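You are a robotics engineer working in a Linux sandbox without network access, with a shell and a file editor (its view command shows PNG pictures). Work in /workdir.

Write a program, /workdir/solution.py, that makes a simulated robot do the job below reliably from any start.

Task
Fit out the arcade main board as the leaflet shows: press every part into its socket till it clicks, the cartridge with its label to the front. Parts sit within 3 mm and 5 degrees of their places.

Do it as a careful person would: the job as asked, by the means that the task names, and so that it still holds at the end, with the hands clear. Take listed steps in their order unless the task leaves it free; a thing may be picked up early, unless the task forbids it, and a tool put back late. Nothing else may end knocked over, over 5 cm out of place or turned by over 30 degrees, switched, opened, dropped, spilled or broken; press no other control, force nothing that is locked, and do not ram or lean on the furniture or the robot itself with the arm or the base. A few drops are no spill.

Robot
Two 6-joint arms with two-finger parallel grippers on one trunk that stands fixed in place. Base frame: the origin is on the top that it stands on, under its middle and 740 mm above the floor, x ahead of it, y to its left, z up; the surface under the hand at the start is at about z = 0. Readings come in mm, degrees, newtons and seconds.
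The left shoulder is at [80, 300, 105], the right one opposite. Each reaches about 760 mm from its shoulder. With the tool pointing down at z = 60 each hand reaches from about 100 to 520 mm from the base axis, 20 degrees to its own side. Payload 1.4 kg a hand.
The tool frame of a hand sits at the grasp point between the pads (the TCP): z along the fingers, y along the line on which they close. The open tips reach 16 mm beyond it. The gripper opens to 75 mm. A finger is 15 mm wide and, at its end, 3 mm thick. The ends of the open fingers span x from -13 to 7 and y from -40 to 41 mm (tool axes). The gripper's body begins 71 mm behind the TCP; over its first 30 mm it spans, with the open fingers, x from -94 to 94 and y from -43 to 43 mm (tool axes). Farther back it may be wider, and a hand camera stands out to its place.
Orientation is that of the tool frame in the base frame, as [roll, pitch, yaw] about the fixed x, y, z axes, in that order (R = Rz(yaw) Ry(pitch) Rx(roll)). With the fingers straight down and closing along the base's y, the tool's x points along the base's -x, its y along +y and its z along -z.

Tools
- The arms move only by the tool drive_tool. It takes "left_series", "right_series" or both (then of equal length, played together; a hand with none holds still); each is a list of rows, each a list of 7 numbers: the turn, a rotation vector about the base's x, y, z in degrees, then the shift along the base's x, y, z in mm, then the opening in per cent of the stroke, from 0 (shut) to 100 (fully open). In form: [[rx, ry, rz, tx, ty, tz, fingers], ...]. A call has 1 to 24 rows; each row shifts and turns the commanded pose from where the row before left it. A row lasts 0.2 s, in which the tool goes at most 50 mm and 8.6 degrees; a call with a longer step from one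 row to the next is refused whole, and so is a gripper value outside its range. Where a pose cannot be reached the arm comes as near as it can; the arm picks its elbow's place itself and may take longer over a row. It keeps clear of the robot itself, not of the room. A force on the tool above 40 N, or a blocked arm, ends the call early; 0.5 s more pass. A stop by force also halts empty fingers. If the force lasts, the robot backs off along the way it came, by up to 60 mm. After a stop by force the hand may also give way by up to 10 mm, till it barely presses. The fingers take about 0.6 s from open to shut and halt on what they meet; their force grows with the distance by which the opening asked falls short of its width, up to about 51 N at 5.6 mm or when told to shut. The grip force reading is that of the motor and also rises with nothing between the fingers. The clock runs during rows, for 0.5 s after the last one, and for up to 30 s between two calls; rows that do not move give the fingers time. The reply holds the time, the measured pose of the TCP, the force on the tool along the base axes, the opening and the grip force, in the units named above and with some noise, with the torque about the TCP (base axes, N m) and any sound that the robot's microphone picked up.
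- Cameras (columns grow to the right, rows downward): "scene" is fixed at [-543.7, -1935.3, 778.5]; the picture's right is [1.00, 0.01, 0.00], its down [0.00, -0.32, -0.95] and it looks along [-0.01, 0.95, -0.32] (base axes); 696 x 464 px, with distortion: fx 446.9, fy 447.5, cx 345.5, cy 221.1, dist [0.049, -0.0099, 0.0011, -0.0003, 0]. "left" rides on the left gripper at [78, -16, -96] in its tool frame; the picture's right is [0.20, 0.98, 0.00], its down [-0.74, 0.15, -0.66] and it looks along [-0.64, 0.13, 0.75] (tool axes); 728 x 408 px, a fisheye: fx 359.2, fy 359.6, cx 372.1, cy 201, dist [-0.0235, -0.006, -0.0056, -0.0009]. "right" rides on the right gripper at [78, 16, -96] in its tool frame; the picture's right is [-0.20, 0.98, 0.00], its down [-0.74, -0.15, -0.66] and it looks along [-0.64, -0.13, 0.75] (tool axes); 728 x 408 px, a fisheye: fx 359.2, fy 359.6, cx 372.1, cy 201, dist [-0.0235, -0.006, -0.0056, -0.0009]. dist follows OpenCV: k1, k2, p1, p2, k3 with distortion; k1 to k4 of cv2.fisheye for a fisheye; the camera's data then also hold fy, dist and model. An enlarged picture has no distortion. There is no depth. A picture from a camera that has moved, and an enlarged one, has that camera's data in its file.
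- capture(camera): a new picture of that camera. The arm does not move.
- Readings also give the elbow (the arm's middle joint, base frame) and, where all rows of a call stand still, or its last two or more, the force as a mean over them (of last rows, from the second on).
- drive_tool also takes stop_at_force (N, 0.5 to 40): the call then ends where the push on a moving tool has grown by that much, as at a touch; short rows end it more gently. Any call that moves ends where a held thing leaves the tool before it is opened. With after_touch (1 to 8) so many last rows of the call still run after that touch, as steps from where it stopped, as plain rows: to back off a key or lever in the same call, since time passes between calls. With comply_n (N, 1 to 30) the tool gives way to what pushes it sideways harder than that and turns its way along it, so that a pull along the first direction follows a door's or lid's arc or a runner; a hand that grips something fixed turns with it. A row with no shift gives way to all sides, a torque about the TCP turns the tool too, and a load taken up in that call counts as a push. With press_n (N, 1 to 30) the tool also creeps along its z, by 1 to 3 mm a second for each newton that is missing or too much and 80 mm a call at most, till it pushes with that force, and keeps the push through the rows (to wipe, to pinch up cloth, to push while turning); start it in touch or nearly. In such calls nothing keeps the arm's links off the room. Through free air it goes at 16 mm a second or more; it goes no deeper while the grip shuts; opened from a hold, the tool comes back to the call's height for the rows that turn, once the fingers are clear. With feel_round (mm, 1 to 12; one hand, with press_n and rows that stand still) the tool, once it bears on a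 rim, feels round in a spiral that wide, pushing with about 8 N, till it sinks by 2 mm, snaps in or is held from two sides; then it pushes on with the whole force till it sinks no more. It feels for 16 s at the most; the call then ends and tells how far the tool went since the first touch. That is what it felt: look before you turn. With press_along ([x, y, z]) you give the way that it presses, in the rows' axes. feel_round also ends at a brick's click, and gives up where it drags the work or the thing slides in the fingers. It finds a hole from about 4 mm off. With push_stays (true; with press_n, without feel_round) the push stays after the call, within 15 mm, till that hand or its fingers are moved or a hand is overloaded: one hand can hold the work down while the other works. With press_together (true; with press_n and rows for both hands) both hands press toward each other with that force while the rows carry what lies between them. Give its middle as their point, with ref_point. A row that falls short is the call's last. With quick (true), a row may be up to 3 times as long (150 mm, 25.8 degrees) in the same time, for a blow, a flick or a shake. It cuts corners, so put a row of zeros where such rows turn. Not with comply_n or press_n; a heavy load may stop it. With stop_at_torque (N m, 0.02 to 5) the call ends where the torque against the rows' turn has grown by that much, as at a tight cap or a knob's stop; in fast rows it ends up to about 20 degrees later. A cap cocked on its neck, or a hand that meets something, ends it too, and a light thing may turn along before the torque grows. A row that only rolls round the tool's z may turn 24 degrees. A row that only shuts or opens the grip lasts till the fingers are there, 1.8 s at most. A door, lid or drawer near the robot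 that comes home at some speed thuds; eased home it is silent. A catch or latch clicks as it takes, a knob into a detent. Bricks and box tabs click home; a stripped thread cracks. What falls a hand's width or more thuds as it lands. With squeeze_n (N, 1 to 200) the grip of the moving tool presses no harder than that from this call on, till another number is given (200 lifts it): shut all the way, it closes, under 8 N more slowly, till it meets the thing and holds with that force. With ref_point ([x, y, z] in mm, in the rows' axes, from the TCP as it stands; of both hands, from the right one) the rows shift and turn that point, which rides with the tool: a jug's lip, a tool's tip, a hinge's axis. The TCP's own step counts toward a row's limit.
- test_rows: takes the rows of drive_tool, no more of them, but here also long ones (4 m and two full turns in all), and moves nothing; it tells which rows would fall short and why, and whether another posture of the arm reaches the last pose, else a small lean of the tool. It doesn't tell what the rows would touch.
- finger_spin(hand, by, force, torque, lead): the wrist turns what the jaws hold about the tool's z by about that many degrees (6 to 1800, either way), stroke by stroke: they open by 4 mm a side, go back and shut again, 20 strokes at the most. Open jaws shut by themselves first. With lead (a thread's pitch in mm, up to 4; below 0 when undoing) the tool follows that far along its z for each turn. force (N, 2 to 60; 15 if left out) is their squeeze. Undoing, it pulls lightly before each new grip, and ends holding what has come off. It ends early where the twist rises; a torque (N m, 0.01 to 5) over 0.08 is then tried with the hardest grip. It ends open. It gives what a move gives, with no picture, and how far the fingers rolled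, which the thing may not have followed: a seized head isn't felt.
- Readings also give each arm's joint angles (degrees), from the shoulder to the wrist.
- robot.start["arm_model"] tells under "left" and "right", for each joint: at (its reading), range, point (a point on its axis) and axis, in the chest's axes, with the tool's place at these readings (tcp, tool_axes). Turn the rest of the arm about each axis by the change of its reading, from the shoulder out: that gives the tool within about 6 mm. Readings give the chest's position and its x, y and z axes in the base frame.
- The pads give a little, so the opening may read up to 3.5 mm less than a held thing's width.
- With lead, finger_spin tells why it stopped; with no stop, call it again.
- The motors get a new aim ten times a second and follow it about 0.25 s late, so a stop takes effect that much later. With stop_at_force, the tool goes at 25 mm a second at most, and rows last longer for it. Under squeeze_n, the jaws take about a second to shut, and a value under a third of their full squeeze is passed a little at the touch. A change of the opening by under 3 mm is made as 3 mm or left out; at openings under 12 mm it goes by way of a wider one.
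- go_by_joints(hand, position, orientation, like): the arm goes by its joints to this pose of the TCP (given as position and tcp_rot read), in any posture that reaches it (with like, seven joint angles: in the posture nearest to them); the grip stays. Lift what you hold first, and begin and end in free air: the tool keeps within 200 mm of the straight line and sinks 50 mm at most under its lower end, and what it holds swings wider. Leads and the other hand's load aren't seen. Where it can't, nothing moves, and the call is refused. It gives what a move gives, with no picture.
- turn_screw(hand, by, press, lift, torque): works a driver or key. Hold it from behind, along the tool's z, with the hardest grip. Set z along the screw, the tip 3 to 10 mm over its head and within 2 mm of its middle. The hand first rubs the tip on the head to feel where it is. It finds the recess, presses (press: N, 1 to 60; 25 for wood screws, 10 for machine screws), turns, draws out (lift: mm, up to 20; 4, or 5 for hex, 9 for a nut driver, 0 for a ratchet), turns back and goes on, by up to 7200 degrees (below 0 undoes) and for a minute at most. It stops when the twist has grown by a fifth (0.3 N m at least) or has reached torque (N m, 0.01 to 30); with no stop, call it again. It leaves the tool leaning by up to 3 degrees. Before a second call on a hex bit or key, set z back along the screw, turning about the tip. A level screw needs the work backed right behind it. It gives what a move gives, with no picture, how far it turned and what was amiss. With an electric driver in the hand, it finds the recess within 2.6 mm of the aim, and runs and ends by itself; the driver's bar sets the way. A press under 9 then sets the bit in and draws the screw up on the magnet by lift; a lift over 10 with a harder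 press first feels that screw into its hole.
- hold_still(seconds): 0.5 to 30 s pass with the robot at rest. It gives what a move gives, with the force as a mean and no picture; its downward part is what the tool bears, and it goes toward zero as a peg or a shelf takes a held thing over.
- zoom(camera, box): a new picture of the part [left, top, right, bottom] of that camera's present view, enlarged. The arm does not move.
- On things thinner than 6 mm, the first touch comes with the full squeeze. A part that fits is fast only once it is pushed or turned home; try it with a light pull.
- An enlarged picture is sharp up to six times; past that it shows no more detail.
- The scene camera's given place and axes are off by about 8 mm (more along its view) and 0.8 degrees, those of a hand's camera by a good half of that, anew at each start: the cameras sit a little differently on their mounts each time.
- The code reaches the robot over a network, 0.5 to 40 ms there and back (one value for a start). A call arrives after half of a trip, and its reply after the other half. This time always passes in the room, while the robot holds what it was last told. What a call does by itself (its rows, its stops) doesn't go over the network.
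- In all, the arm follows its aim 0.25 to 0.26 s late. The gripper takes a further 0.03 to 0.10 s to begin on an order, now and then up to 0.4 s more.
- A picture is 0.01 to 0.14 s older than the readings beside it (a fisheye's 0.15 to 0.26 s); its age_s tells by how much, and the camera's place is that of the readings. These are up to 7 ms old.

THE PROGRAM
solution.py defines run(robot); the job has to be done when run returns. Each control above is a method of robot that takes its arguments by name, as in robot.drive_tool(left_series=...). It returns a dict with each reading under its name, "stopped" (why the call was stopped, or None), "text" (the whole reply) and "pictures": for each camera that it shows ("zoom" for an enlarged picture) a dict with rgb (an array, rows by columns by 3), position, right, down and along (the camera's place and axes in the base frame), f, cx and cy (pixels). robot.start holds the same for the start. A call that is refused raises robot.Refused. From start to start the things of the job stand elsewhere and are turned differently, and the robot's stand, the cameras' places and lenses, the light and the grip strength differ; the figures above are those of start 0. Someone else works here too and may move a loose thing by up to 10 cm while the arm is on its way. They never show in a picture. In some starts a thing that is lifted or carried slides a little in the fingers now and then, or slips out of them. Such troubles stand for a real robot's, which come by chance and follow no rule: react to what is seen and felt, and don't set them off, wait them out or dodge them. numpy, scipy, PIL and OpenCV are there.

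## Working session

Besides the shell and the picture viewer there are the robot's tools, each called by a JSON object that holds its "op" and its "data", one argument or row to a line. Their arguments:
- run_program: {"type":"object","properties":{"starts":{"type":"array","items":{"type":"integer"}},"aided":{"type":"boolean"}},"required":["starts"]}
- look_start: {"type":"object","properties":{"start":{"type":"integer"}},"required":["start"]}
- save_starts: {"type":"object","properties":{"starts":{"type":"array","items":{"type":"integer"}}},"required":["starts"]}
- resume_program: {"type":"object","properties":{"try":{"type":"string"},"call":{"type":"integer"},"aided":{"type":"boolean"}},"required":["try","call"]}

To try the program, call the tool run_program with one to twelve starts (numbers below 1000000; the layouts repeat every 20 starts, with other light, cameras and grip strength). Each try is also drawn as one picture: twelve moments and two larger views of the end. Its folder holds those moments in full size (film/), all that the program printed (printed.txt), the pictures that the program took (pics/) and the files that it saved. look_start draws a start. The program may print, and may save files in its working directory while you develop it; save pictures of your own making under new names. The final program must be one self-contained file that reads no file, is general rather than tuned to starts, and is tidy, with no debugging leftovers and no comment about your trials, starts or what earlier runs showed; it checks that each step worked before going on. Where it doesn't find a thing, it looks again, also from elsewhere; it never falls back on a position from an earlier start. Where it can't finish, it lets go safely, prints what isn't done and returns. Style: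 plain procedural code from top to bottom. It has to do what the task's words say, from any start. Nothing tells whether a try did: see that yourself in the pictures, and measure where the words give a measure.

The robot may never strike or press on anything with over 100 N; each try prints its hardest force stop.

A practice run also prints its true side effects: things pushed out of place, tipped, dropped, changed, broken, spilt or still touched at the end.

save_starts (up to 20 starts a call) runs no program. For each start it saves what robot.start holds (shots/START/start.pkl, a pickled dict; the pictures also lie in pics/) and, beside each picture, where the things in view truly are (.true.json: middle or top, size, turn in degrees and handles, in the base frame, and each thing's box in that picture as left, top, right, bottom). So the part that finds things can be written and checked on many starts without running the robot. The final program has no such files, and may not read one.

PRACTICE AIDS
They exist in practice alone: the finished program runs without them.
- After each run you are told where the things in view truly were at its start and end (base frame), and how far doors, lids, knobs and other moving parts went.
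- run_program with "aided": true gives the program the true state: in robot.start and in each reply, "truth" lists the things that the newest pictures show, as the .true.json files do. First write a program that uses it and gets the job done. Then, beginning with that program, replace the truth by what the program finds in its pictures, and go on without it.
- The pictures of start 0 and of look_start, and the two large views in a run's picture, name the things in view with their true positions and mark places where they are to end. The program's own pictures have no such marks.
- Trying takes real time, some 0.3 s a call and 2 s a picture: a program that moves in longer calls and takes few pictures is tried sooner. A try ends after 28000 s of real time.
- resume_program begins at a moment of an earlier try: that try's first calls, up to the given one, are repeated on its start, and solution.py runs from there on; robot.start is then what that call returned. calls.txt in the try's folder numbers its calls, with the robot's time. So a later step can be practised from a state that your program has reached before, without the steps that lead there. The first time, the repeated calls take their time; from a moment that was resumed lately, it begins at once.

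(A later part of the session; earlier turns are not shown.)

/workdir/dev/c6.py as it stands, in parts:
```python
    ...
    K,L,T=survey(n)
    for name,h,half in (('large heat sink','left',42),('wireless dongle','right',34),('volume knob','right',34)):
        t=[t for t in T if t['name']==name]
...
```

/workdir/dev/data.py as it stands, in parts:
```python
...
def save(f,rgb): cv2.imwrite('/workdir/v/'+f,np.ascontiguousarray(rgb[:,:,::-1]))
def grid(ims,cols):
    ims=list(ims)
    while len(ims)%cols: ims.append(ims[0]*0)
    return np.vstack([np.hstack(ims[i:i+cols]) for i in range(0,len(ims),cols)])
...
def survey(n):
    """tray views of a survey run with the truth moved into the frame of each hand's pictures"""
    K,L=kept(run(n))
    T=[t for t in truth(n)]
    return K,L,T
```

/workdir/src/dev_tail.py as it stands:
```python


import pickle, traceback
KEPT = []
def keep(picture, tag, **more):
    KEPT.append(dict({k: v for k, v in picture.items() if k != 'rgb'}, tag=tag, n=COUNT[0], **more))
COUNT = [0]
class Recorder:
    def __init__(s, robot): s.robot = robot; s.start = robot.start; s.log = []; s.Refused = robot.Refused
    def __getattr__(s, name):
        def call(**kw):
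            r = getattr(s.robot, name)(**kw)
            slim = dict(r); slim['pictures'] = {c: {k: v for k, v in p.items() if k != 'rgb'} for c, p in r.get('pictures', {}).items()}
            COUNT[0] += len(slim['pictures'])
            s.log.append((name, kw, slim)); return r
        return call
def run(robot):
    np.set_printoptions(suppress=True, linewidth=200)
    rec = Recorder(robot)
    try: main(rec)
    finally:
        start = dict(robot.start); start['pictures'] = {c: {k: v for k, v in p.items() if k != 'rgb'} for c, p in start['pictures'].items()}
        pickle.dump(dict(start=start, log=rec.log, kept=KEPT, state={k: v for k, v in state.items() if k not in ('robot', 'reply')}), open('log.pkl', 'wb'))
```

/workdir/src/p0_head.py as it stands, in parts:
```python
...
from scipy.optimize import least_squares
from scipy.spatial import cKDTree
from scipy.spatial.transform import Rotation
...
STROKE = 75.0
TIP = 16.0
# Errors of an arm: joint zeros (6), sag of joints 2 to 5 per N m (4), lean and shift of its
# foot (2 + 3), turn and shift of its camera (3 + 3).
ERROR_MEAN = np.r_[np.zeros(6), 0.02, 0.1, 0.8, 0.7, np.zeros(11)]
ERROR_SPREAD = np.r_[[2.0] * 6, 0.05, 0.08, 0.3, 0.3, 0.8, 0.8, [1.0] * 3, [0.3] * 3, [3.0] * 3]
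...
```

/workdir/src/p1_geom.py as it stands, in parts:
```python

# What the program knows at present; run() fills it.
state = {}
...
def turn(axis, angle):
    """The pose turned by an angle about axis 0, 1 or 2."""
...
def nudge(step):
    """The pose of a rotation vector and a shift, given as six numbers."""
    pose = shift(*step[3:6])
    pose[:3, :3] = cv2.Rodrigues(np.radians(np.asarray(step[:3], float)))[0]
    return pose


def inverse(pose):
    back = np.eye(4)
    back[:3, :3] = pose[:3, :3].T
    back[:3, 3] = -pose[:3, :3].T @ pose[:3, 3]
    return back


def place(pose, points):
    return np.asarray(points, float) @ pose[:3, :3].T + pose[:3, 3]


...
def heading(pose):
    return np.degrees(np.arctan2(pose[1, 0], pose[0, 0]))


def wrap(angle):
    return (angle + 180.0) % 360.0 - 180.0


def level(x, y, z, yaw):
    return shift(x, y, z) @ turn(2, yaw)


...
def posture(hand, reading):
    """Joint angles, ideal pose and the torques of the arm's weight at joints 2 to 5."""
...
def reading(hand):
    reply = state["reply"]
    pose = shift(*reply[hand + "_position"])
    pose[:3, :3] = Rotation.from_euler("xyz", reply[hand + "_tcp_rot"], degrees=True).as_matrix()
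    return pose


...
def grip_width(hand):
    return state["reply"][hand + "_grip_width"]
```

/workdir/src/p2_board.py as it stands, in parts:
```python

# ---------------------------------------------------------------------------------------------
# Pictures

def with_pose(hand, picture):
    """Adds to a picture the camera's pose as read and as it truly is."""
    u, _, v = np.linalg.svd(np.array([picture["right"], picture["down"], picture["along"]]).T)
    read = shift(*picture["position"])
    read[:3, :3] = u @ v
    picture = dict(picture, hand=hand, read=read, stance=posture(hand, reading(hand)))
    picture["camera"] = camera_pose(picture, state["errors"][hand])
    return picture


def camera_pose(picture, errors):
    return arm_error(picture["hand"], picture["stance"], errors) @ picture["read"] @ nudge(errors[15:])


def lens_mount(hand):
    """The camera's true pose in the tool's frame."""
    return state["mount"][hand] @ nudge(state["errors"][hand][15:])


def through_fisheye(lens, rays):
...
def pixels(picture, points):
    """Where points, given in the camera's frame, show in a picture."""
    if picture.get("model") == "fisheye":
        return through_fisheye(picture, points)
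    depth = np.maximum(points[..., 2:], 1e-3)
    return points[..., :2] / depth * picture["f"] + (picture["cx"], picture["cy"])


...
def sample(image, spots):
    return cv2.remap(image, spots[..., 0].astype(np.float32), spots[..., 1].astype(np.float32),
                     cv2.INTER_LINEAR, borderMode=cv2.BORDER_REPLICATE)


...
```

View /workdir/v/a.png

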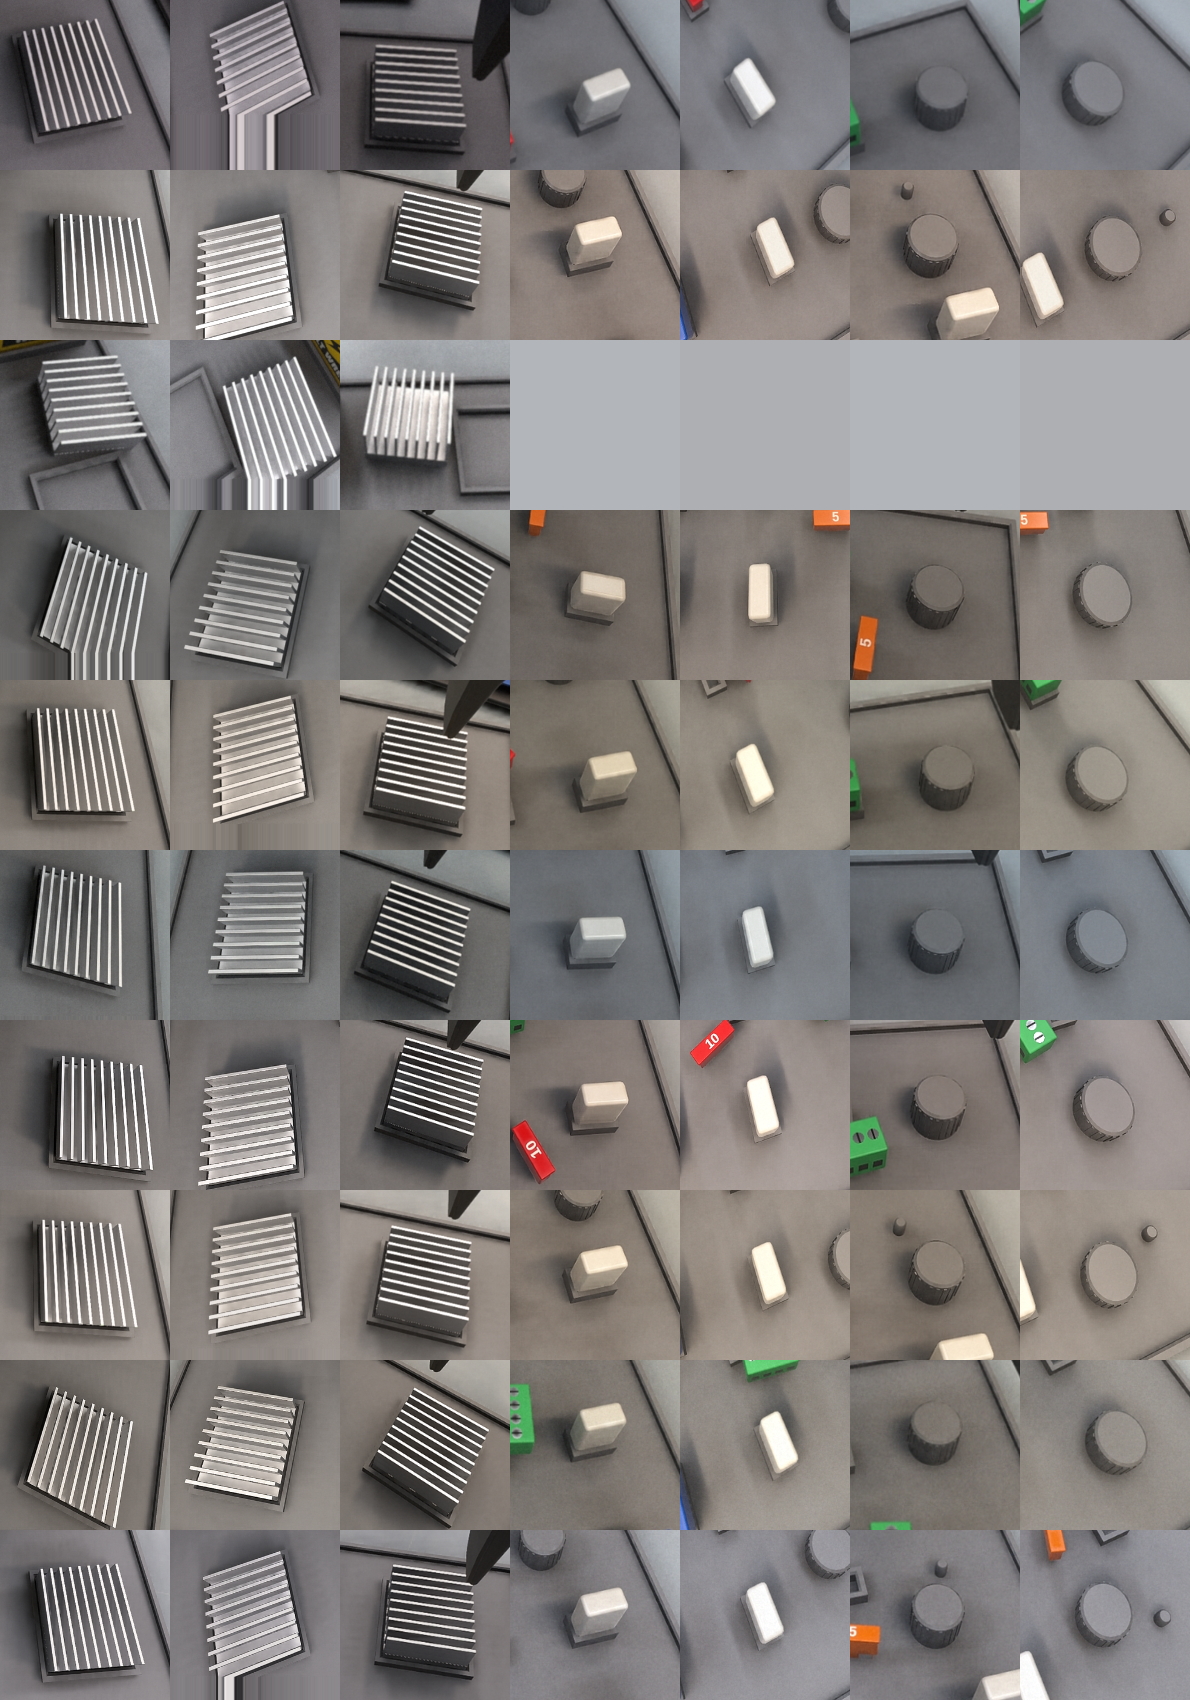

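```bash
cd /workdir/src; python3 - <<'E'
s=open('p0_head.py').read()
s=s.replace('from scipy.spatial import cKDTree','from scipy.spatial import ConvexHull, cKDTree')
s=s.replace('''TIP = 16.0
''','''TIP = 16.0
# Sections of a finger: height along the tool's z, least x, thickness.
FINGER = np.array([(16, -5.5, 2.5), (0, -22, 7), (-16, -40, 11), (-38, -71, 17), (-55, -95, 29)])
''')
s=s.replace('''# What the program knows at present''','''# ---------------------------------------------------------------------------------------------
# The parts: origin in the middle of the foot, x along the long side, the front towards -y.
# half: half length and width of the body, which reaches from low to top; edge: its rounding;
# foot: half length and width below the body; hue: range of its colour; mark: dark spots that
# only the front has.

KINDS = {
    "heat sink": dict(half=(20, 20), low=0, top=24, edge=0, foot=(20, 20), hue="striped"),
    "sound card": dict(half=(21, 0.8), low=0, top=36, edge=0, foot=(21, 0.8), hue=(-20, 11)),
    "memory card": dict(half=(34, 0.8), low=0, top=31, edge=0, foot=(34, 0.8), hue=(100, 170)),
    "cartridge": dict(half=(28, 6), low=12, top=62, edge=1.5, foot=(26, 4), hue=(36, 65),
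                      mark=[(x, z) for x in (-19, -16, 16, 19) for z in (33, 39, 45)]),
    "dongle": dict(half=(8.5, 4), low=11, top=35, edge=1.5, foot=(6, 2.3), hue="white"),
    "plug": dict(half=(12, 7), low=7, top=23, edge=0.6, foot=(10, 3.5), hue=(100, 170),
                 mark=[(x, 14) for x in (-8.4, -2.8, 2.8, 8.4)]),
    "relay": dict(half=(11, 9), low=7, top=29, edge=1.0, foot=(8, 6), hue=(205, 245)),
    "knob": dict(half=(10, 10), low=0, top=18, edge=0.5, foot=(10, 10), hue="dark"),
    "orange fuse": dict(half=(10, 3), low=8, top=21, edge=0.3, foot=(7.5, 1.6), hue=(11, 36)),
    "red fuse": dict(half=(10, 3), low=8, top=21, edge=0.3, foot=(7.5, 1.6), hue=(-20, 11)),
}

# What the program knows at present''')
open('p0_head.py','w').write(s)
s=open('p2_board.py').read()
s=s.replace('''    picture = dict(picture, hand=hand, read=read, stance=posture(hand, reading(hand)))
''','''    picture = dict(picture, hand=hand, read=read, stance=posture(hand, reading(hand)),
                   tool=tool(hand), width=grip_width(hand))
''')
open('p2_board.py','w').write(s)
s=open('dev_tail.py').read()
s=s.replace("if k != 'rgb'}, tag=tag","if k not in ('rgb', 'maps')}, tag=tag")
open('dev_tail.py','w').write(s)
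E
cat > p4_parts.py <<'E'


# ---------------------------------------------------------------------------------------------
# Convex solids, each a list of planes (outward normal and offset)

def box(pose, half, low, top):
    normals = np.vstack([pose[:3, :3].T, -pose[:3, :3].T])
    return np.c_[normals, -normals @ pose[:3, 3] - (half[0], half[1], top, half[0], half[1], -low)]


def part_solid(kind, pose):
    model = KINDS[kind]
    return box(pose, np.maximum(model["half"], 2), 0, model["top"])


def finger_solids(pose, width):
    solids = []
    for side in (1, -1):
        for lower, upper in ((0, 3), (2, 5)):
            corners = [(x, side * (width / 2 + y), z) for z, back, thick in FINGER[lower:upper]
                       for x in (back, 5.7) for y in (0, thick)]
            solids.append(np.unique(ConvexHull(place(pose, corners)).equations.round(5), axis=0))
    return solids


def hidden(eye, points, solids, margin):
    """Tells for each point whether one of the solids stands between it and the eye."""
    behind = np.zeros(len(points), bool)
    for planes in solids:
        rate = (points - eye) @ planes[:, :3].T
        meets = -(planes[:, :3] @ eye + planes[:, 3] - margin) / np.where(rate == 0, 1e-9, rate)
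        enters, leaves = np.where(rate < 0, meets, 0).max(1), np.where(rate < 0, 1, meets).min(1)
        behind |= enters < np.minimum(leaves, 1)
    return behind


# ---------------------------------------------------------------------------------------------
# Matching the outline of a part to pictures

def colour_mask(picture, hue):
    """How much each pixel, from 0 to 1, looks like a part of this hue."""
    maps = picture.setdefault("maps", {})
    if hue in maps:
        return maps[hue]
    if "hsv" not in maps:
        rgb = cv2.GaussianBlur(picture["rgb"].astype(np.float32), (0, 0), 0.9)
        few = rgb[::7, ::7].reshape(-1, 3) + 1
        grey = few[(few.max(1) < 1.45 * few.min(1)) & (few.min(1) > 45)]
        cast = np.median(grey / grey.mean(1, keepdims=True), 0) if len(grey) > 300 else 1
        maps["hsv"] = cv2.cvtColor((rgb / cast).astype(np.float32), cv2.COLOR_RGB2HSV)
    tone, saturation, value = np.moveaxis(maps["hsv"], 2, 0)
    plain = np.clip((0.33 - saturation) / 0.1, 0, 1)
    scale = picture["f"] / np.clip(picture["camera"][2, 3] - 15, 110, 260)
    if hue == "striped":
        disc = cv2.getStructuringElement(cv2.MORPH_ELLIPSE, (int(3.5 * scale) | 1,) * 2)
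        lines = cv2.morphologyEx(np.log(value + 15), cv2.MORPH_TOPHAT, disc) * plain
        disc = cv2.getStructuringElement(cv2.MORPH_ELLIPSE, (int(7.5 * scale) | 1,) * 2)
        mask = np.clip((cv2.morphologyEx(lines, cv2.MORPH_CLOSE, disc) - 0.1) / 0.15, 0, 1)
    elif hue in ("white", "dark"):
        small = cv2.resize(np.clip(value, 0, 255).astype(np.uint8), None, fx=0.125, fy=0.125)
        ground = cv2.resize(cv2.medianBlur(small, int(7 * scale) | 1), value.shape[::-1])
        ratio = (value + 5) / (ground + 5.0)
        mask = plain * np.clip((ratio - 1.08) / 0.2 if hue == "white" else (0.97 - ratio) / 0.15, 0, 1)
    else:
        inside = (hue[1] - hue[0]) / 2 - np.abs(wrap(tone - np.mean(hue)))
        mask = (np.clip(inside / 4 + 0.5, 0, 1) * np.clip((saturation - 0.24) / 0.14, 0, 1)
                * np.clip((value * saturation - 8) / 10, 0, 1))
    maps[hue] = mask.astype(np.float32)
    return maps[hue]


def edge_maps(picture, hue, blur):
    """At a blur in pixels: the edges by direction, and the colour mask with its slopes."""
    maps = picture.setdefault("maps", {})
    blur = 1.4 ** max(round(np.log(blur) / np.log(1.4)), 0)
    gain = 2.5 * blur / 8
    if blur not in maps:
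        light = cv2.GaussianBlur(np.sqrt(picture["rgb"].astype(np.float32) + 10), (0, 0), blur)
        du, dv = cv2.Sobel(light, -1, 1, 0) * gain, cv2.Sobel(light, -1, 0, 1) * gain
        tensor = np.dstack([(du * du).sum(2), (du * dv).sum(2), (dv * dv).sum(2)])
        near = cv2.dilate(np.sqrt(tensor[..., 0] + tensor[..., 2]), np.ones((int(3 * blur) | 1,) * 2))
        maps[blur] = tensor / (cv2.GaussianBlur(near, (0, 0), blur)[..., None] + 0.7) ** 2
    if (hue, blur) not in maps:
        mask = cv2.GaussianBlur(colour_mask(picture, hue), (0, 0), blur)
        maps[hue, blur] = np.dstack([cv2.Sobel(mask, -1, 1, 0) * gain, cv2.Sobel(mask, -1, 0, 1) * gain, mask])
    return maps[blur], maps[hue, blur]


def body_edges(kind, spacing):
    """Points along a part's edges, the edges' directions and the normals of their two faces."""
    model, up = KINDS[kind], np.array([0, 0, 1.0])
    x, y = np.array(model["half"]) - model["edge"]
    low, top = model["low"] + model["edge"], model["top"] - model["edge"]
    ring = np.array([(x, y, 0), (-x, y, 0), (-x, -y, 0), (x, -y, 0)], float)
    if kind == "knob":
        ring = np.array([turn(2, angle)[:3, 0] * x for angle in range(0, 360, 15)])
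    if kind == "heat sink":
        low = top - 0.3
    sides = np.cross(np.roll(ring, -1, 0) - ring, up)
    sides /= np.linalg.norm(sides, axis=1, keepdims=True)
    lines = []
    for a, b, side, before in zip(ring, np.roll(ring, -1, 0), sides, np.roll(sides, 1, 0)):
        lines += [(a + top * up, b + top * up, side, up), (a + low * up, b + low * up, side, -up),
                  (a + low * up, a + top * up, side, before)]
    if kind == "heat sink":
        lines += [(np.array([at, -y, top]), np.array([at, y, top]), up, up)
                  for fin in np.linspace(-19.4, 19.4, 9) for at in (fin - 0.6, fin + 0.6)]
    rows = []
    for a, b, first, second in lines:
        length = np.linalg.norm(b - a)
        count = round(length / spacing / (4 if first is second else 1) + 0.35)
        rows += [(a + (b - a) * (i + 0.5) / count, (b - a) / length, first, second) for i in range(count)]
    return np.moveaxis(np.array(rows), 1, 0)


def outline(picture, kind, pose, lowest=0.0, solids=(), spacing=2.0):
    """The edge points of a part that a picture shows, with their outward normals in the picture.

    Gives also which of them lie on the silhouette, and what share of all edges is in sight.
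    """
    edges, maps = state.setdefault("edges", {}), picture.setdefault("maps", {})
    if (kind, spacing) not in edges:
        edges[kind, spacing] = body_edges(kind, spacing)
    if "fingers" not in maps:
        maps["fingers"] = finger_solids(picture["tool"], picture["width"])
    points, along, first, second = edges[kind, spacing]
    view, eye = inverse(picture["camera"]) @ pose, picture["camera"][:3, 3]
    rays = inverse(view)[:3, 3] - points
    faces = np.array([(rays * first).sum(1) > 0, (rays * second).sum(1) > 0])
    rim, bend = faces.sum(0) == 1, (first * second).sum(1)
    out = np.cross(along, rays)
    out *= (np.where((out * (first + second)).sum(1) > 0, 1, -1) / np.linalg.norm(out, axis=1))[:, None]
    points = points + KINDS[kind]["edge"] * np.where(rim[:, None], out, (first + second) / 2 ** 0.5)
    facing = (rim | faces.all(0) & ((bend < 0.5) | (bend == 1))) & (points[:, 2] >= lowest - 0.01)
    points, along, out, rim = points[facing], along[facing], out[facing], rim[facing]
    spots = pixels(picture, place(view, points))
    run = pixels(picture, place(view, points + 0.1 * along)) - spots
    normals = run[:, ::-1] * (1, -1) / (np.linalg.norm(run, axis=1, keepdims=True) + 1e-9)
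    normals *= np.sign(((pixels(picture, place(view, points + 0.1 * out)) - spots) * normals).sum(1))[:, None]
    shown = (spots > 4).all(1) & (spots < np.array(picture["rgb"].shape[1::-1]) - 5).all(1)
    shown &= ~hidden(eye, place(pose, points), [*maps["fingers"], *solids], 0.7)
    return points[shown], normals[shown], rim[shown], shown.mean()


def likeness(picture, kind, drawn, poses, blur):
    """How well, up to 1, an outline matches the picture at each of these poses; blur is in mm."""
    points, normals, rim, _ = drawn
    if rim.sum() < 3:
        return np.zeros(len(poses))
    views = inverse(picture["camera"]) @ poses
    seen = points @ views[:, :3, :3].transpose(0, 2, 1) + views[:, None, :3, 3]
    hue = KINDS[kind]["hue"]
    edges, colour = edge_maps(picture, hue, blur * picture["f"] / max(seen[..., 2].mean(), 50))
    spots = pixels(picture, seen)
    u, v = normals.T
    sharp = np.sqrt((sample(edges, spots) * np.c_[u * u, 2 * u * v, v * v]).sum(2).clip(0))
    colour = sample(colour, spots)
    step = -(colour[:, rim, :2] * normals[rim]).sum(2).mean(1)
    share = 0.25 if hue == "dark" else 0.5 if blur > 0.4 else 0.3
    weights = np.where(rim, 1.0, 0.6)
    return (1 - share) * sharp @ weights / weights.sum() + share * step


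def motions(steps):
    """Many small poses at once, as nudge() gives one."""
    poses = np.tile(np.eye(4), (len(steps), 1, 1))
    poses[:, :3, :3] = Rotation.from_rotvec(steps[:, :3], degrees=True).as_matrix()
    poses[:, :3, 3] = steps[:, 3:]
    return poses


def fit_part(pictures, kind, pose, frame, spread, blurs, stiff=0.004, lowest=0.0, solids=()):
    """Improves a part's pose; gives it with its likeness.

    The pose may turn and shift along the axes of the frame by about the six spreads.
    """
    random, spread = np.random.default_rng(0), np.asarray(spread, float)
    mean, scatter, inner = np.zeros(6), np.eye(6), inverse(frame) @ pose
    for blur in blurs:
        best = frame @ nudge(mean * spread) @ inner
        drawn = [outline(picture, kind, best, lowest, solids, 1.0 if blur < 0.5 else 2.0) for picture in pictures]
        shares = np.array([each[3] for each in drawn]) + 1e-6
        for _ in range(4):
            tries = np.vstack([mean, mean + random.standard_normal((250, 6)) @ np.linalg.cholesky(scatter).T])
            poses = frame @ motions(tries * spread) @ inner
            match = shares @ [likeness(picture, kind, each, poses, blur)
                              for picture, each in zip(pictures, drawn)] / shares.sum()
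            elite = tries[np.argsort(stiff * (tries ** 2).sum(1) - match)[:20]]
            mean = elite.mean(0)
            scatter = 0.2 * scatter + 1.1 * np.cov(elite.T) + 1e-6 * np.eye(6)
        scatter = 1.5 * scatter + np.diag(np.minimum(0.3 * blur / (spread + 1e-9), 0.3) ** 2)
    return frame @ nudge(mean * spread) @ inner, match.max()


def about_middle(kind, pose):
    """The level frame at the middle of a part's body."""
    model = KINDS[kind]
    return level(*place(pose, (0, 0, (model["low"] + model["top"]) / 2)), heading(pose))


def search_parts(pictures, kind, tiles, floor, rests=(np.eye(4),)):
    """Poses at which a part of this kind may stand on these tiles, the likeliest first."""
    model, found = KINDS[kind], []
    offsets = np.array(list(itertools.product(np.arange(-7, 8, 2.0), repeat=2)))
    slides = motions(np.c_[np.zeros((len(offsets), 3)), offsets, np.zeros(len(offsets))])
    lowest = 6 if "card" in kind and len(rests) == 1 else 0
    for rest in rests:
        poses = [level(x, y, floor, 0) @ rest for x, y in tiles]
        tops = np.array([place(pose, (0, 0, model["top"] - 4)) for pose in poses])
        shade = [sample(cv2.dilate(edge_maps(picture, model["hue"], 4)[1][..., 2], np.ones((15, 15))),
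                        pixels(picture, place(inverse(picture["camera"]), tops))[None])[0] for picture in pictures]
        upright = rest[2, 2] > 0.9
        yaws = [0] if kind == "knob" and abs(rest[2, 2]) > 0.9 else range(
            0, 180 if upright else 360, 6 if model["half"][0] > 15 else 12)
        for tile in np.nonzero(np.sort(shade, 0)[-2:].mean(0) > (0.3 if kind != "knob" else 0.1))[0]:
            best = 0, None
            for yaw in yaws:
                pose = level(*tiles[tile], floor, yaw) @ rest
                drawn = [outline(picture, kind, pose, lowest, spacing=4.0) for picture in pictures]
                match = sum(each[3] * likeness(picture, kind, each, slides @ pose, 1.3)
                            for picture, each in zip(pictures, drawn)) / (0.3 + sum(each[3] for each in drawn))
                if match.max() > best[0]:
                    best = match.max(), slides[match.argmax()] @ pose
            if best[0] > 0.2:
                found.append(best)
    fits = []
    for _, pose in sorted(found, key=lambda each: -each[0]):
        if len(fits) < 5 and all(np.linalg.norm((pose - other)[:3, 3]) > 9 for other, _ in fits):
            fits.append(fit_part(pictures, kind, pose, about_middle(kind, pose), (1, 1, 4, 1, 1, 1),
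                                 (1.0, 0.6), lowest=lowest))
    return sorted(fits, key=lambda each: -each[1])


def tray_tiles(tray):
    return [place(tray, (x, y, 0))[:2] for x in np.linspace(-75, 75, 11) for y in np.linspace(-90, 90, 13)]
E
cat p0_head.py p1_geom.py p2_board.py p3_tray.py p4_parts.py t_survey.py dev_tail.py > ../solution.py; cd ../dev; cat > c7.py <<'E'
from data import *
import time
NAME={'heat sink':'large heat sink','sound card':'sound card','memory card':'memory card','cartridge':'game cartridge','dongle':'wireless dongle','plug':'terminal plug','relay':'blue relay','knob':'volume knob','orange fuse':'orange fuse','red fuse':'red fuse'}
def views(K,h):
    V=[p for p in K if p['hand']==h and p['tag']=='tray']
    for p in V:
        if 'tool' not in p: p['tool']=p['camera']@S.inverse(S.lens_mount(h));p['width']=75
    return V
def draw(im,p,kind,pose,col=(255,255,0),**kw):
    pts,n,rim,_=S.outline(p,kind,pose,**kw)
    for (u,v),r in zip(S.pixels(p,S.place(S.inverse(p['camera'])@pose,pts)),rim):
        cv2.circle(im,(int(u*16),int(v*16)),12,col if r else (255,0,255),-1,cv2.LINE_AA,4)
if __name__=='__main__':
  ims=[]
  for n in map(int,sys.argv[1:]):
    K,L,T=survey(n)
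    for h in S.SIDE:
        V=views(K,h);t0=time.time();res=[];im=V[0]['rgb'].copy();P=[];Q=[]
        for i,k in enumerate(S.KINDS):
            if (i<4)!=(h=='left'): continue
            f=S.search_parts(V,k,S.tray_tiles(L['state']['trays'][h]),5)
            tt=[t for t in T if t['name']==NAME[k]];m={'memory card':2,'plug':2,'relay':3}.get(k,1)
            for pose,s in f[:m]:
                draw(im,V[0],k,pose)
                if tt:
                    t=min(tt,key=lambda t:np.linalg.norm(t['centre'][:2]-pose[:2,3]));P.append(pose[:3,3]);Q.append(t['centre'][:2]+[5,(S.heading(pose)-t['yaw']+90)%180-90 if k!='knob' else np.nan])
            res.append(k[:4]+' '+'/'.join('%d'%(100*s) for _,s in f[:m])+'|'+('%d'%(100*f[m][1]) if len(f)>m else ''))
        P=np.array(P);Q=np.array(Q);d=P-Q[:,:3];d[:,:2]-=np.median(d[:,:2],0)
        print(n,h[0],'%.0fs'%(time.time()-t0),' '.join(res),'dxy %.1f z %.1f..%.1f yaw %.1f'%(abs(d[:,:2]).max(),d[:,2].min(),d[:,2].max(),np.nanmax(abs(Q[:,3]-np.nanmedian(Q[:,3])))),flush=True)
        ims.append(im[::-1,::-1][128:])
  save('a.png',grid(ims[:4],2))
E
python3 c7.py 21 26
```

```text
Traceback (most recent call last):
  File "/workdir/dev/c7.py", line 19, in <module>
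    for i,k in enumerate(S.KINDS):
                         ^^^^^^^
AttributeError: module 'solution' has no attribute 'KINDS'
```

View /workdir/v/a.png

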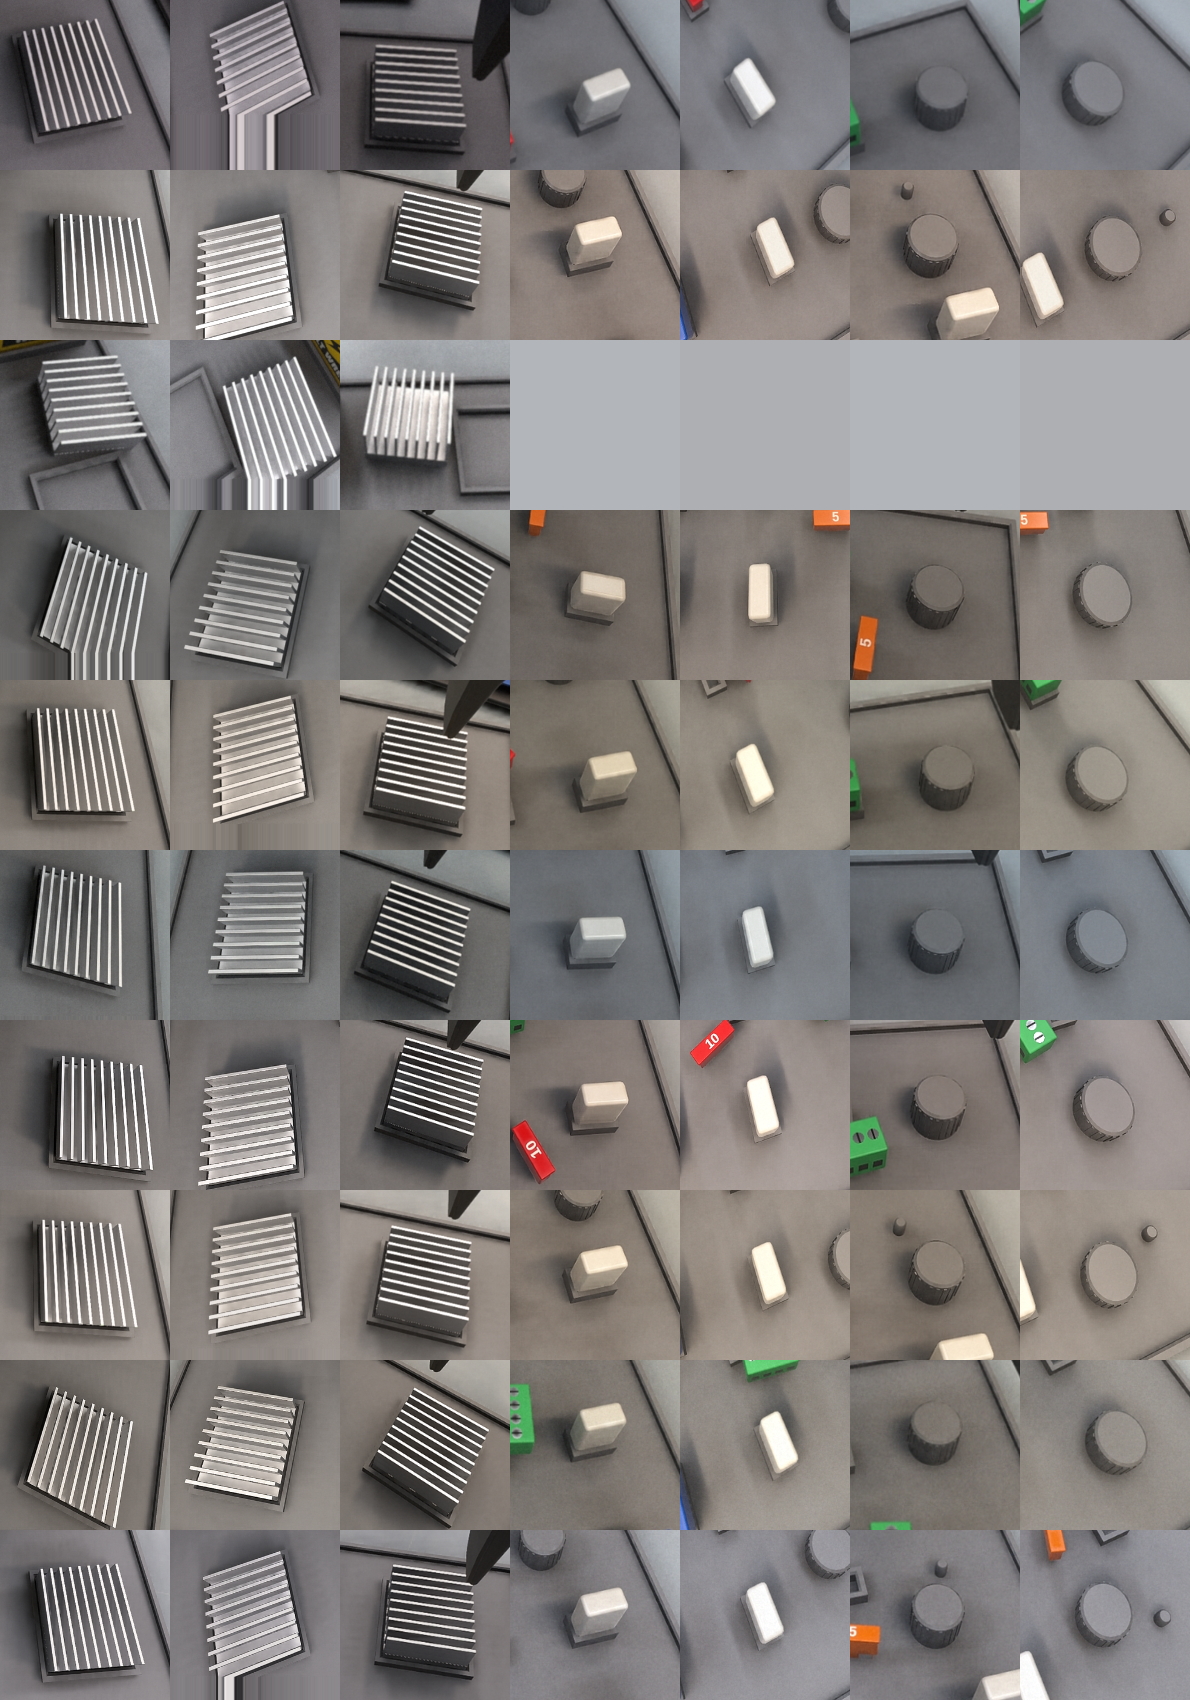

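```bash
cd /workdir; ls -la src solution.py; grep -n "KINDS = \|FINGER = \|ConvexHull\|What the program\|^state\|^TIP" src/*.py solution.py | head -20; wc -l src/*.py solution.py; grep -n "^def " src/p0_head.py | head
```

```text
-rw-r--r-- 1 agent agent 43269 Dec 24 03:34 solution.py

src:
total 72
drwxr-xr-x 2 agent agent  4096 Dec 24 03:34 .
drwxr-xr-x 9 agent agent  4096 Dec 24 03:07 ..
-rw-r--r-- 1 agent agent  1099 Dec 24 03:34 dev_tail.py
-rw-r--r-- 1 agent agent  2572 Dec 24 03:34 p0_head.py
-rw-r--r-- 1 agent agent  8101 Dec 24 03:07 p1_geom.py
-rw-r--r-- 1 agent agent 12596 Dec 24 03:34 p2_board.py
-rw-r--r-- 1 agent agent  2541 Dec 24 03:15 p3_tray.py
-rw-r--r-- 1 agent agent 12602 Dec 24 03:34 p4_parts.py
-rw-r--r-- 1 agent agent  5480 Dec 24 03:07 t_drag.py
-rw-r--r-- 1 agent agent  3758 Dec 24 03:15 t_survey.py
src/p0_head.py:12:from scipy.spatial import ConvexHull, cKDTree
src/p0_head.py:22:TIP = 16.0
src/p0_head.py:24:FINGER = np.array([(16, -5.5, 2.5), (0, -22, 7), (-16, -40, 11), (-38, -71, 17), (-55, -95, 29)])
src/p1_geom.py:2:# What the program knows at present; run() fills it.
src/p1_geom.py:3:state = {}
src/p4_parts.py:22:            solids.append(np.unique(ConvexHull(place(pose, corners)).equations.round(5), axis=0))
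solution.py:12:from scipy.spatial import ConvexHull, cKDTree
solution.py:22:TIP = 16.0
solution.py:24:FINGER = np.array([(16, -5.5, 2.5), (0, -22, 7), (-16, -40, 11), (-38, -71, 17), (-55, -95, 29)])
solution.py:48:# What the program knows at present; run() fills it.
solution.py:49:state = {}
solution.py:598:            solids.append(np.unique(ConvexHull(place(pose, corners)).equations.round(5), axis=0))
   23 src/dev_tail.py
   46 src/p0_head.py
  224 src/p1_geom.py
  260 src/p2_board.py
   46 src/p3_tray.py
  235 src/p4_parts.py
   98 src/t_drag.py
   79 src/t_survey.py
  913 solution.py
 1924 total
```

```bash
cd /workdir/src; cat > ed.py <<'E'
def ed(f,*pairs):
    s=open('/workdir/src/'+f).read()
    for a,b in zip(pairs[::2],pairs[1::2]):
        assert s.count(a)==1,(s.count(a),a)
        s=s.replace(a,b)
    open('/workdir/src/'+f,'w').write(s)
E
cat >> p0_head.py <<'E'

# ---------------------------------------------------------------------------------------------
# The parts: origin in the middle of the foot, x along the long side, the front towards -y.
# half: half length and width of the body, which reaches from low to top; edge: its rounding;
# foot: half length and width below the body; hue: range of its colour; mark: dark spots that
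# only the front has.

KINDS = {
    "heat sink": dict(half=(20, 20), low=0, top=24, edge=0, foot=(20, 20), hue="striped"),
    "sound card": dict(half=(21, 0.8), low=0, top=36, edge=0, foot=(21, 0.8), hue=(-20, 11)),
    "memory card": dict(half=(34, 0.8), low=0, top=31, edge=0, foot=(34, 0.8), hue=(100, 170)),
    "cartridge": dict(half=(28, 6), low=12, top=62, edge=1.5, foot=(26, 4), hue=(36, 65),
                      mark=[(x, z) for x in (-19, -16, 16, 19) for z in (33, 39, 45)]),
    "dongle": dict(half=(8.5, 4), low=11, top=35, edge=1.5, foot=(6, 2.3), hue="white"),
    "plug": dict(half=(12, 7), low=7, top=23, edge=0.6, foot=(10, 3.5), hue=(100, 170),
                 mark=[(x, 14) for x in (-8.4, -2.8, 2.8, 8.4)]),
    "relay": dict(half=(11, 9), low=7, top=29, edge=1.0, foot=(8, 6), hue=(205, 245)),
    "knob": dict(half=(10, 10), low=0, top=18, edge=0.5, foot=(10, 10), hue="dark"),
    "orange fuse": dict(half=(10, 3), low=8, top=21, edge=0.3, foot=(7.5, 1.6), hue=(11, 36)),
    "red fuse": dict(half=(10, 3), low=8, top=21, edge=0.3, foot=(7.5, 1.6), hue=(-20, 11)),
}
E
cat p0_head.py p1_geom.py p2_board.py p3_tray.py p4_parts.py t_survey.py dev_tail.py > ../solution.py; cd ../dev; python3 c7.py 21 26
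```

```text
21 l 8s heat 67|46 soun 67|33 memo 69/61|44 cart 77|41 dxy 0.8 z -1.0..0.7 yaw 0.4
21 r 5s dong 57|30 plug 69/68|35 rela 72/69/66|25 knob 36|32 oran 67| red  67| dxy 1.2 z 0.2..1.3 yaw 2.2
26 l 8s heat 69|45 soun 74|34 memo 66/62|42 cart 71|34 dxy 1.4 z -0.3..0.9 yaw 0.6
26 r 4s dong 57|33 plug 70/69|27 rela 69/69/66|29 knob 41|35 oran 69| red  68| dxy 1.2 z -0.4..2.5 yaw 1.1
```

View /workdir/v/a.png

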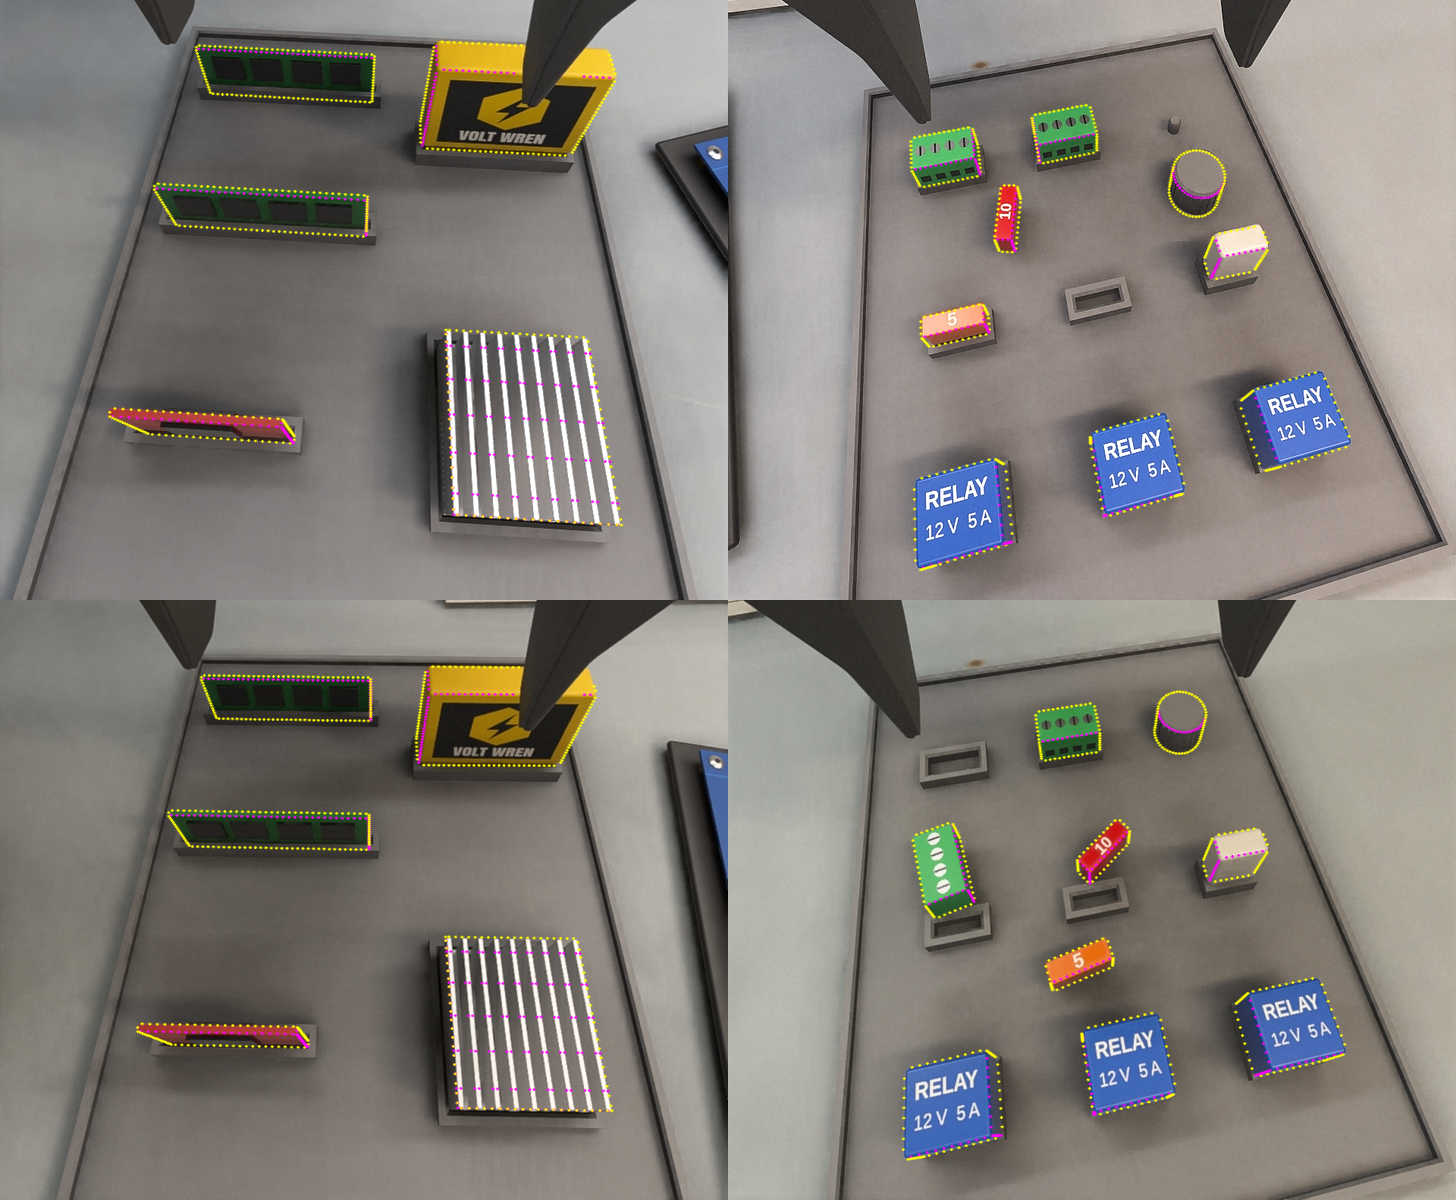

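```bash
cd /workdir/dev; (OMP_NUM_THREADS=1 python3 c7.py 20 25 27 28 29 31 33 > ../v/o1.txt &  OMP_NUM_THREADS=1 python3 c7.py 34 35 36 37 38 39 > ../v/o2.txt; wait); cat ../v/o1.txt ../v/o2.txt
```

```text
20 l 7s heat 62|43 soun 68|31 memo 63/62|44 cart 76|36 dxy 1.5 z 0.3..1.6 yaw 0.5
20 r 4s dong 56|37 plug 69/68|28 rela 78/74/70|33 knob 36|32 oran 70| red  70| dxy 1.7 z -0.8..0.4 yaw 1.5
25 l 6s heat 60|37 soun 65|25 memo 56/40|37 cart 59|30 dxy 13.9 z -1.1..1.3 yaw 1.4
25 r 4s dong 64|30 plug 74/71|32 rela 72/72/71|21 knob 38|32 oran 74| red  71| dxy 1.2 z 0.7..1.5 yaw 1.6
27 l 6s heat 65|42 soun 75|33 memo 67/65|44 cart 78|37 dxy 1.3 z 0.3..1.8 yaw 0.4
27 r 4s dong 63|27 plug 72/70|27 rela 75/74/74|30 knob 37|34 oran 66| red  71| dxy 1.3 z -1.5..-0.2 yaw 1.4
28 l 8s heat 68|44 soun 69|38 memo 66/60|44 cart 70|36 dxy 1.2 z 0.5..2.1 yaw 0.5
28 r 4s dong 55|29 plug 60/58|22 rela 59/58/58|27 knob 36|29 oran 60| red  54| dxy 88.0 z -1.8..-0.1 yaw 1.7
29 l 9s heat 68|43 soun 71|37 memo 64/61|41 cart 72|32 dxy 1.5 z 0.6..2.1 yaw 0.3
29 r 4s dong 58|29 plug 72/68|19 rela 72/68/65|22 knob 41|30 oran 69| red  66| dxy 0.8 z -1.0..1.6 yaw 0.7
31 l 8s heat 62|38 soun 63|37 memo 59/57|35 cart 73|34 dxy 1.3 z -1.1..1.3 yaw 0.2
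31 r 4s dong 59|33 plug 69/68|20 rela 75/74/70|32 knob 38|34 oran 71| red  73| dxy 98.0 z -0.9..1.5 yaw 2.3
33 l 8s heat 55|37 soun 56|35 memo 61/60|43 cart 64|32 dxy 1.5 z -0.4..1.5 yaw 0.6
33 r 4s dong 60|33 plug 71/68| rela 70/66/65|30 knob 40|34 oran 63| red  71| dxy 1.0 z -0.9..1.5 yaw 1.4
34 l 8s heat 66|46 soun 70|33 memo 62/60|41 cart 72|38 dxy 1.7 z 0.2..1.9 yaw 0.5
34 r 4s dong 57|36 plug 67/66|29 rela 71/70/68|25 knob 39|30 oran 67| red  60| dxy 2.1 z -0.6..-0.0 yaw 1.3
35 l 8s heat 58|40 soun 69|36 memo 66/63|42 cart 76|40 dxy 1.2 z -0.2..0.8 yaw 0.4
35 r 4s dong 62|29 plug 69/66|26 rela 72/71/71|24 knob 39|30 oran 65| red  67| dxy 1.4 z -0.3..1.4 yaw 1.1
36 l 7s heat 61|44 soun 71|36 memo 66/64|43 cart 75|38 dxy 1.9 z 0.3..2.2 yaw 0.6
36 r 4s dong 60|34 plug 72/71|24 rela 77/71/70|31 knob 33|31 oran 69| red  66| dxy 41.7 z -0.8..1.9 yaw 0.8
37 l 6s heat 65|51 soun 29| memo 57/37|32 cart 69|34 dxy 12.2 z -0.6..0.1 yaw 19.7
37 r 4s dong 63|33 plug 73/66|25 rela 71/70/68|20 knob 40|32 oran 70| red  72| dxy 1.8 z -0.2..2.2 yaw 2.4
38 l 9s heat 65|42 soun 74|40 memo 75/66|47 cart 76|36 dxy 0.8 z -1.2..0.3 yaw 0.3
38 r 5s dong 63|34 plug 76/73|37 rela 75/72/72|29 knob 33|32 oran 71| red  75| dxy 53.6 z -1.0..1.2 yaw 0.5
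39 l 9s heat 66|41 soun 70|35 memo 61/56|38 cart 69|34 dxy 1.1 z -0.1..1.9 yaw 0.3
39 r 4s dong 44|34 plug 63/60| rela 65/61/60|27 knob 36|29 oran 55| red  62| dxy 1.4 z -1.8..0.0 yaw 9.1
```

```bash
cd /workdir/dev; cat > c8.py <<'E'
from c7 import *
ims=[]
for n in (21,29,33):
    K,L,T=survey(n);V=views(K,'right')
    pose=S.search_parts(V,'knob',S.tray_tiles(L['state']['trays']['right']),5)[0][0]
    for p in V:
        q=S.place(S.inverse(p['camera'])@pose,(0,0,10));u=S.pixels(p,q);s=17*p['f']/q[2]
        g=np.dstack(np.meshgrid(np.linspace(s,-s,330),np.linspace(s,-s,330)))+u
        im=cv2.remap(p['rgb'],g[...,0].astype('f'),g[...,1].astype('f'),cv2.INTER_CUBIC).astype('f')
        lo,hi=np.percentile(im,(1,97));ims.append(((im-lo)/(hi-lo)*230).clip(0,255).astype('uint8'))
save('a.png',grid(ims,3))
E
python3 c8.py
```

```text
(no output)
```

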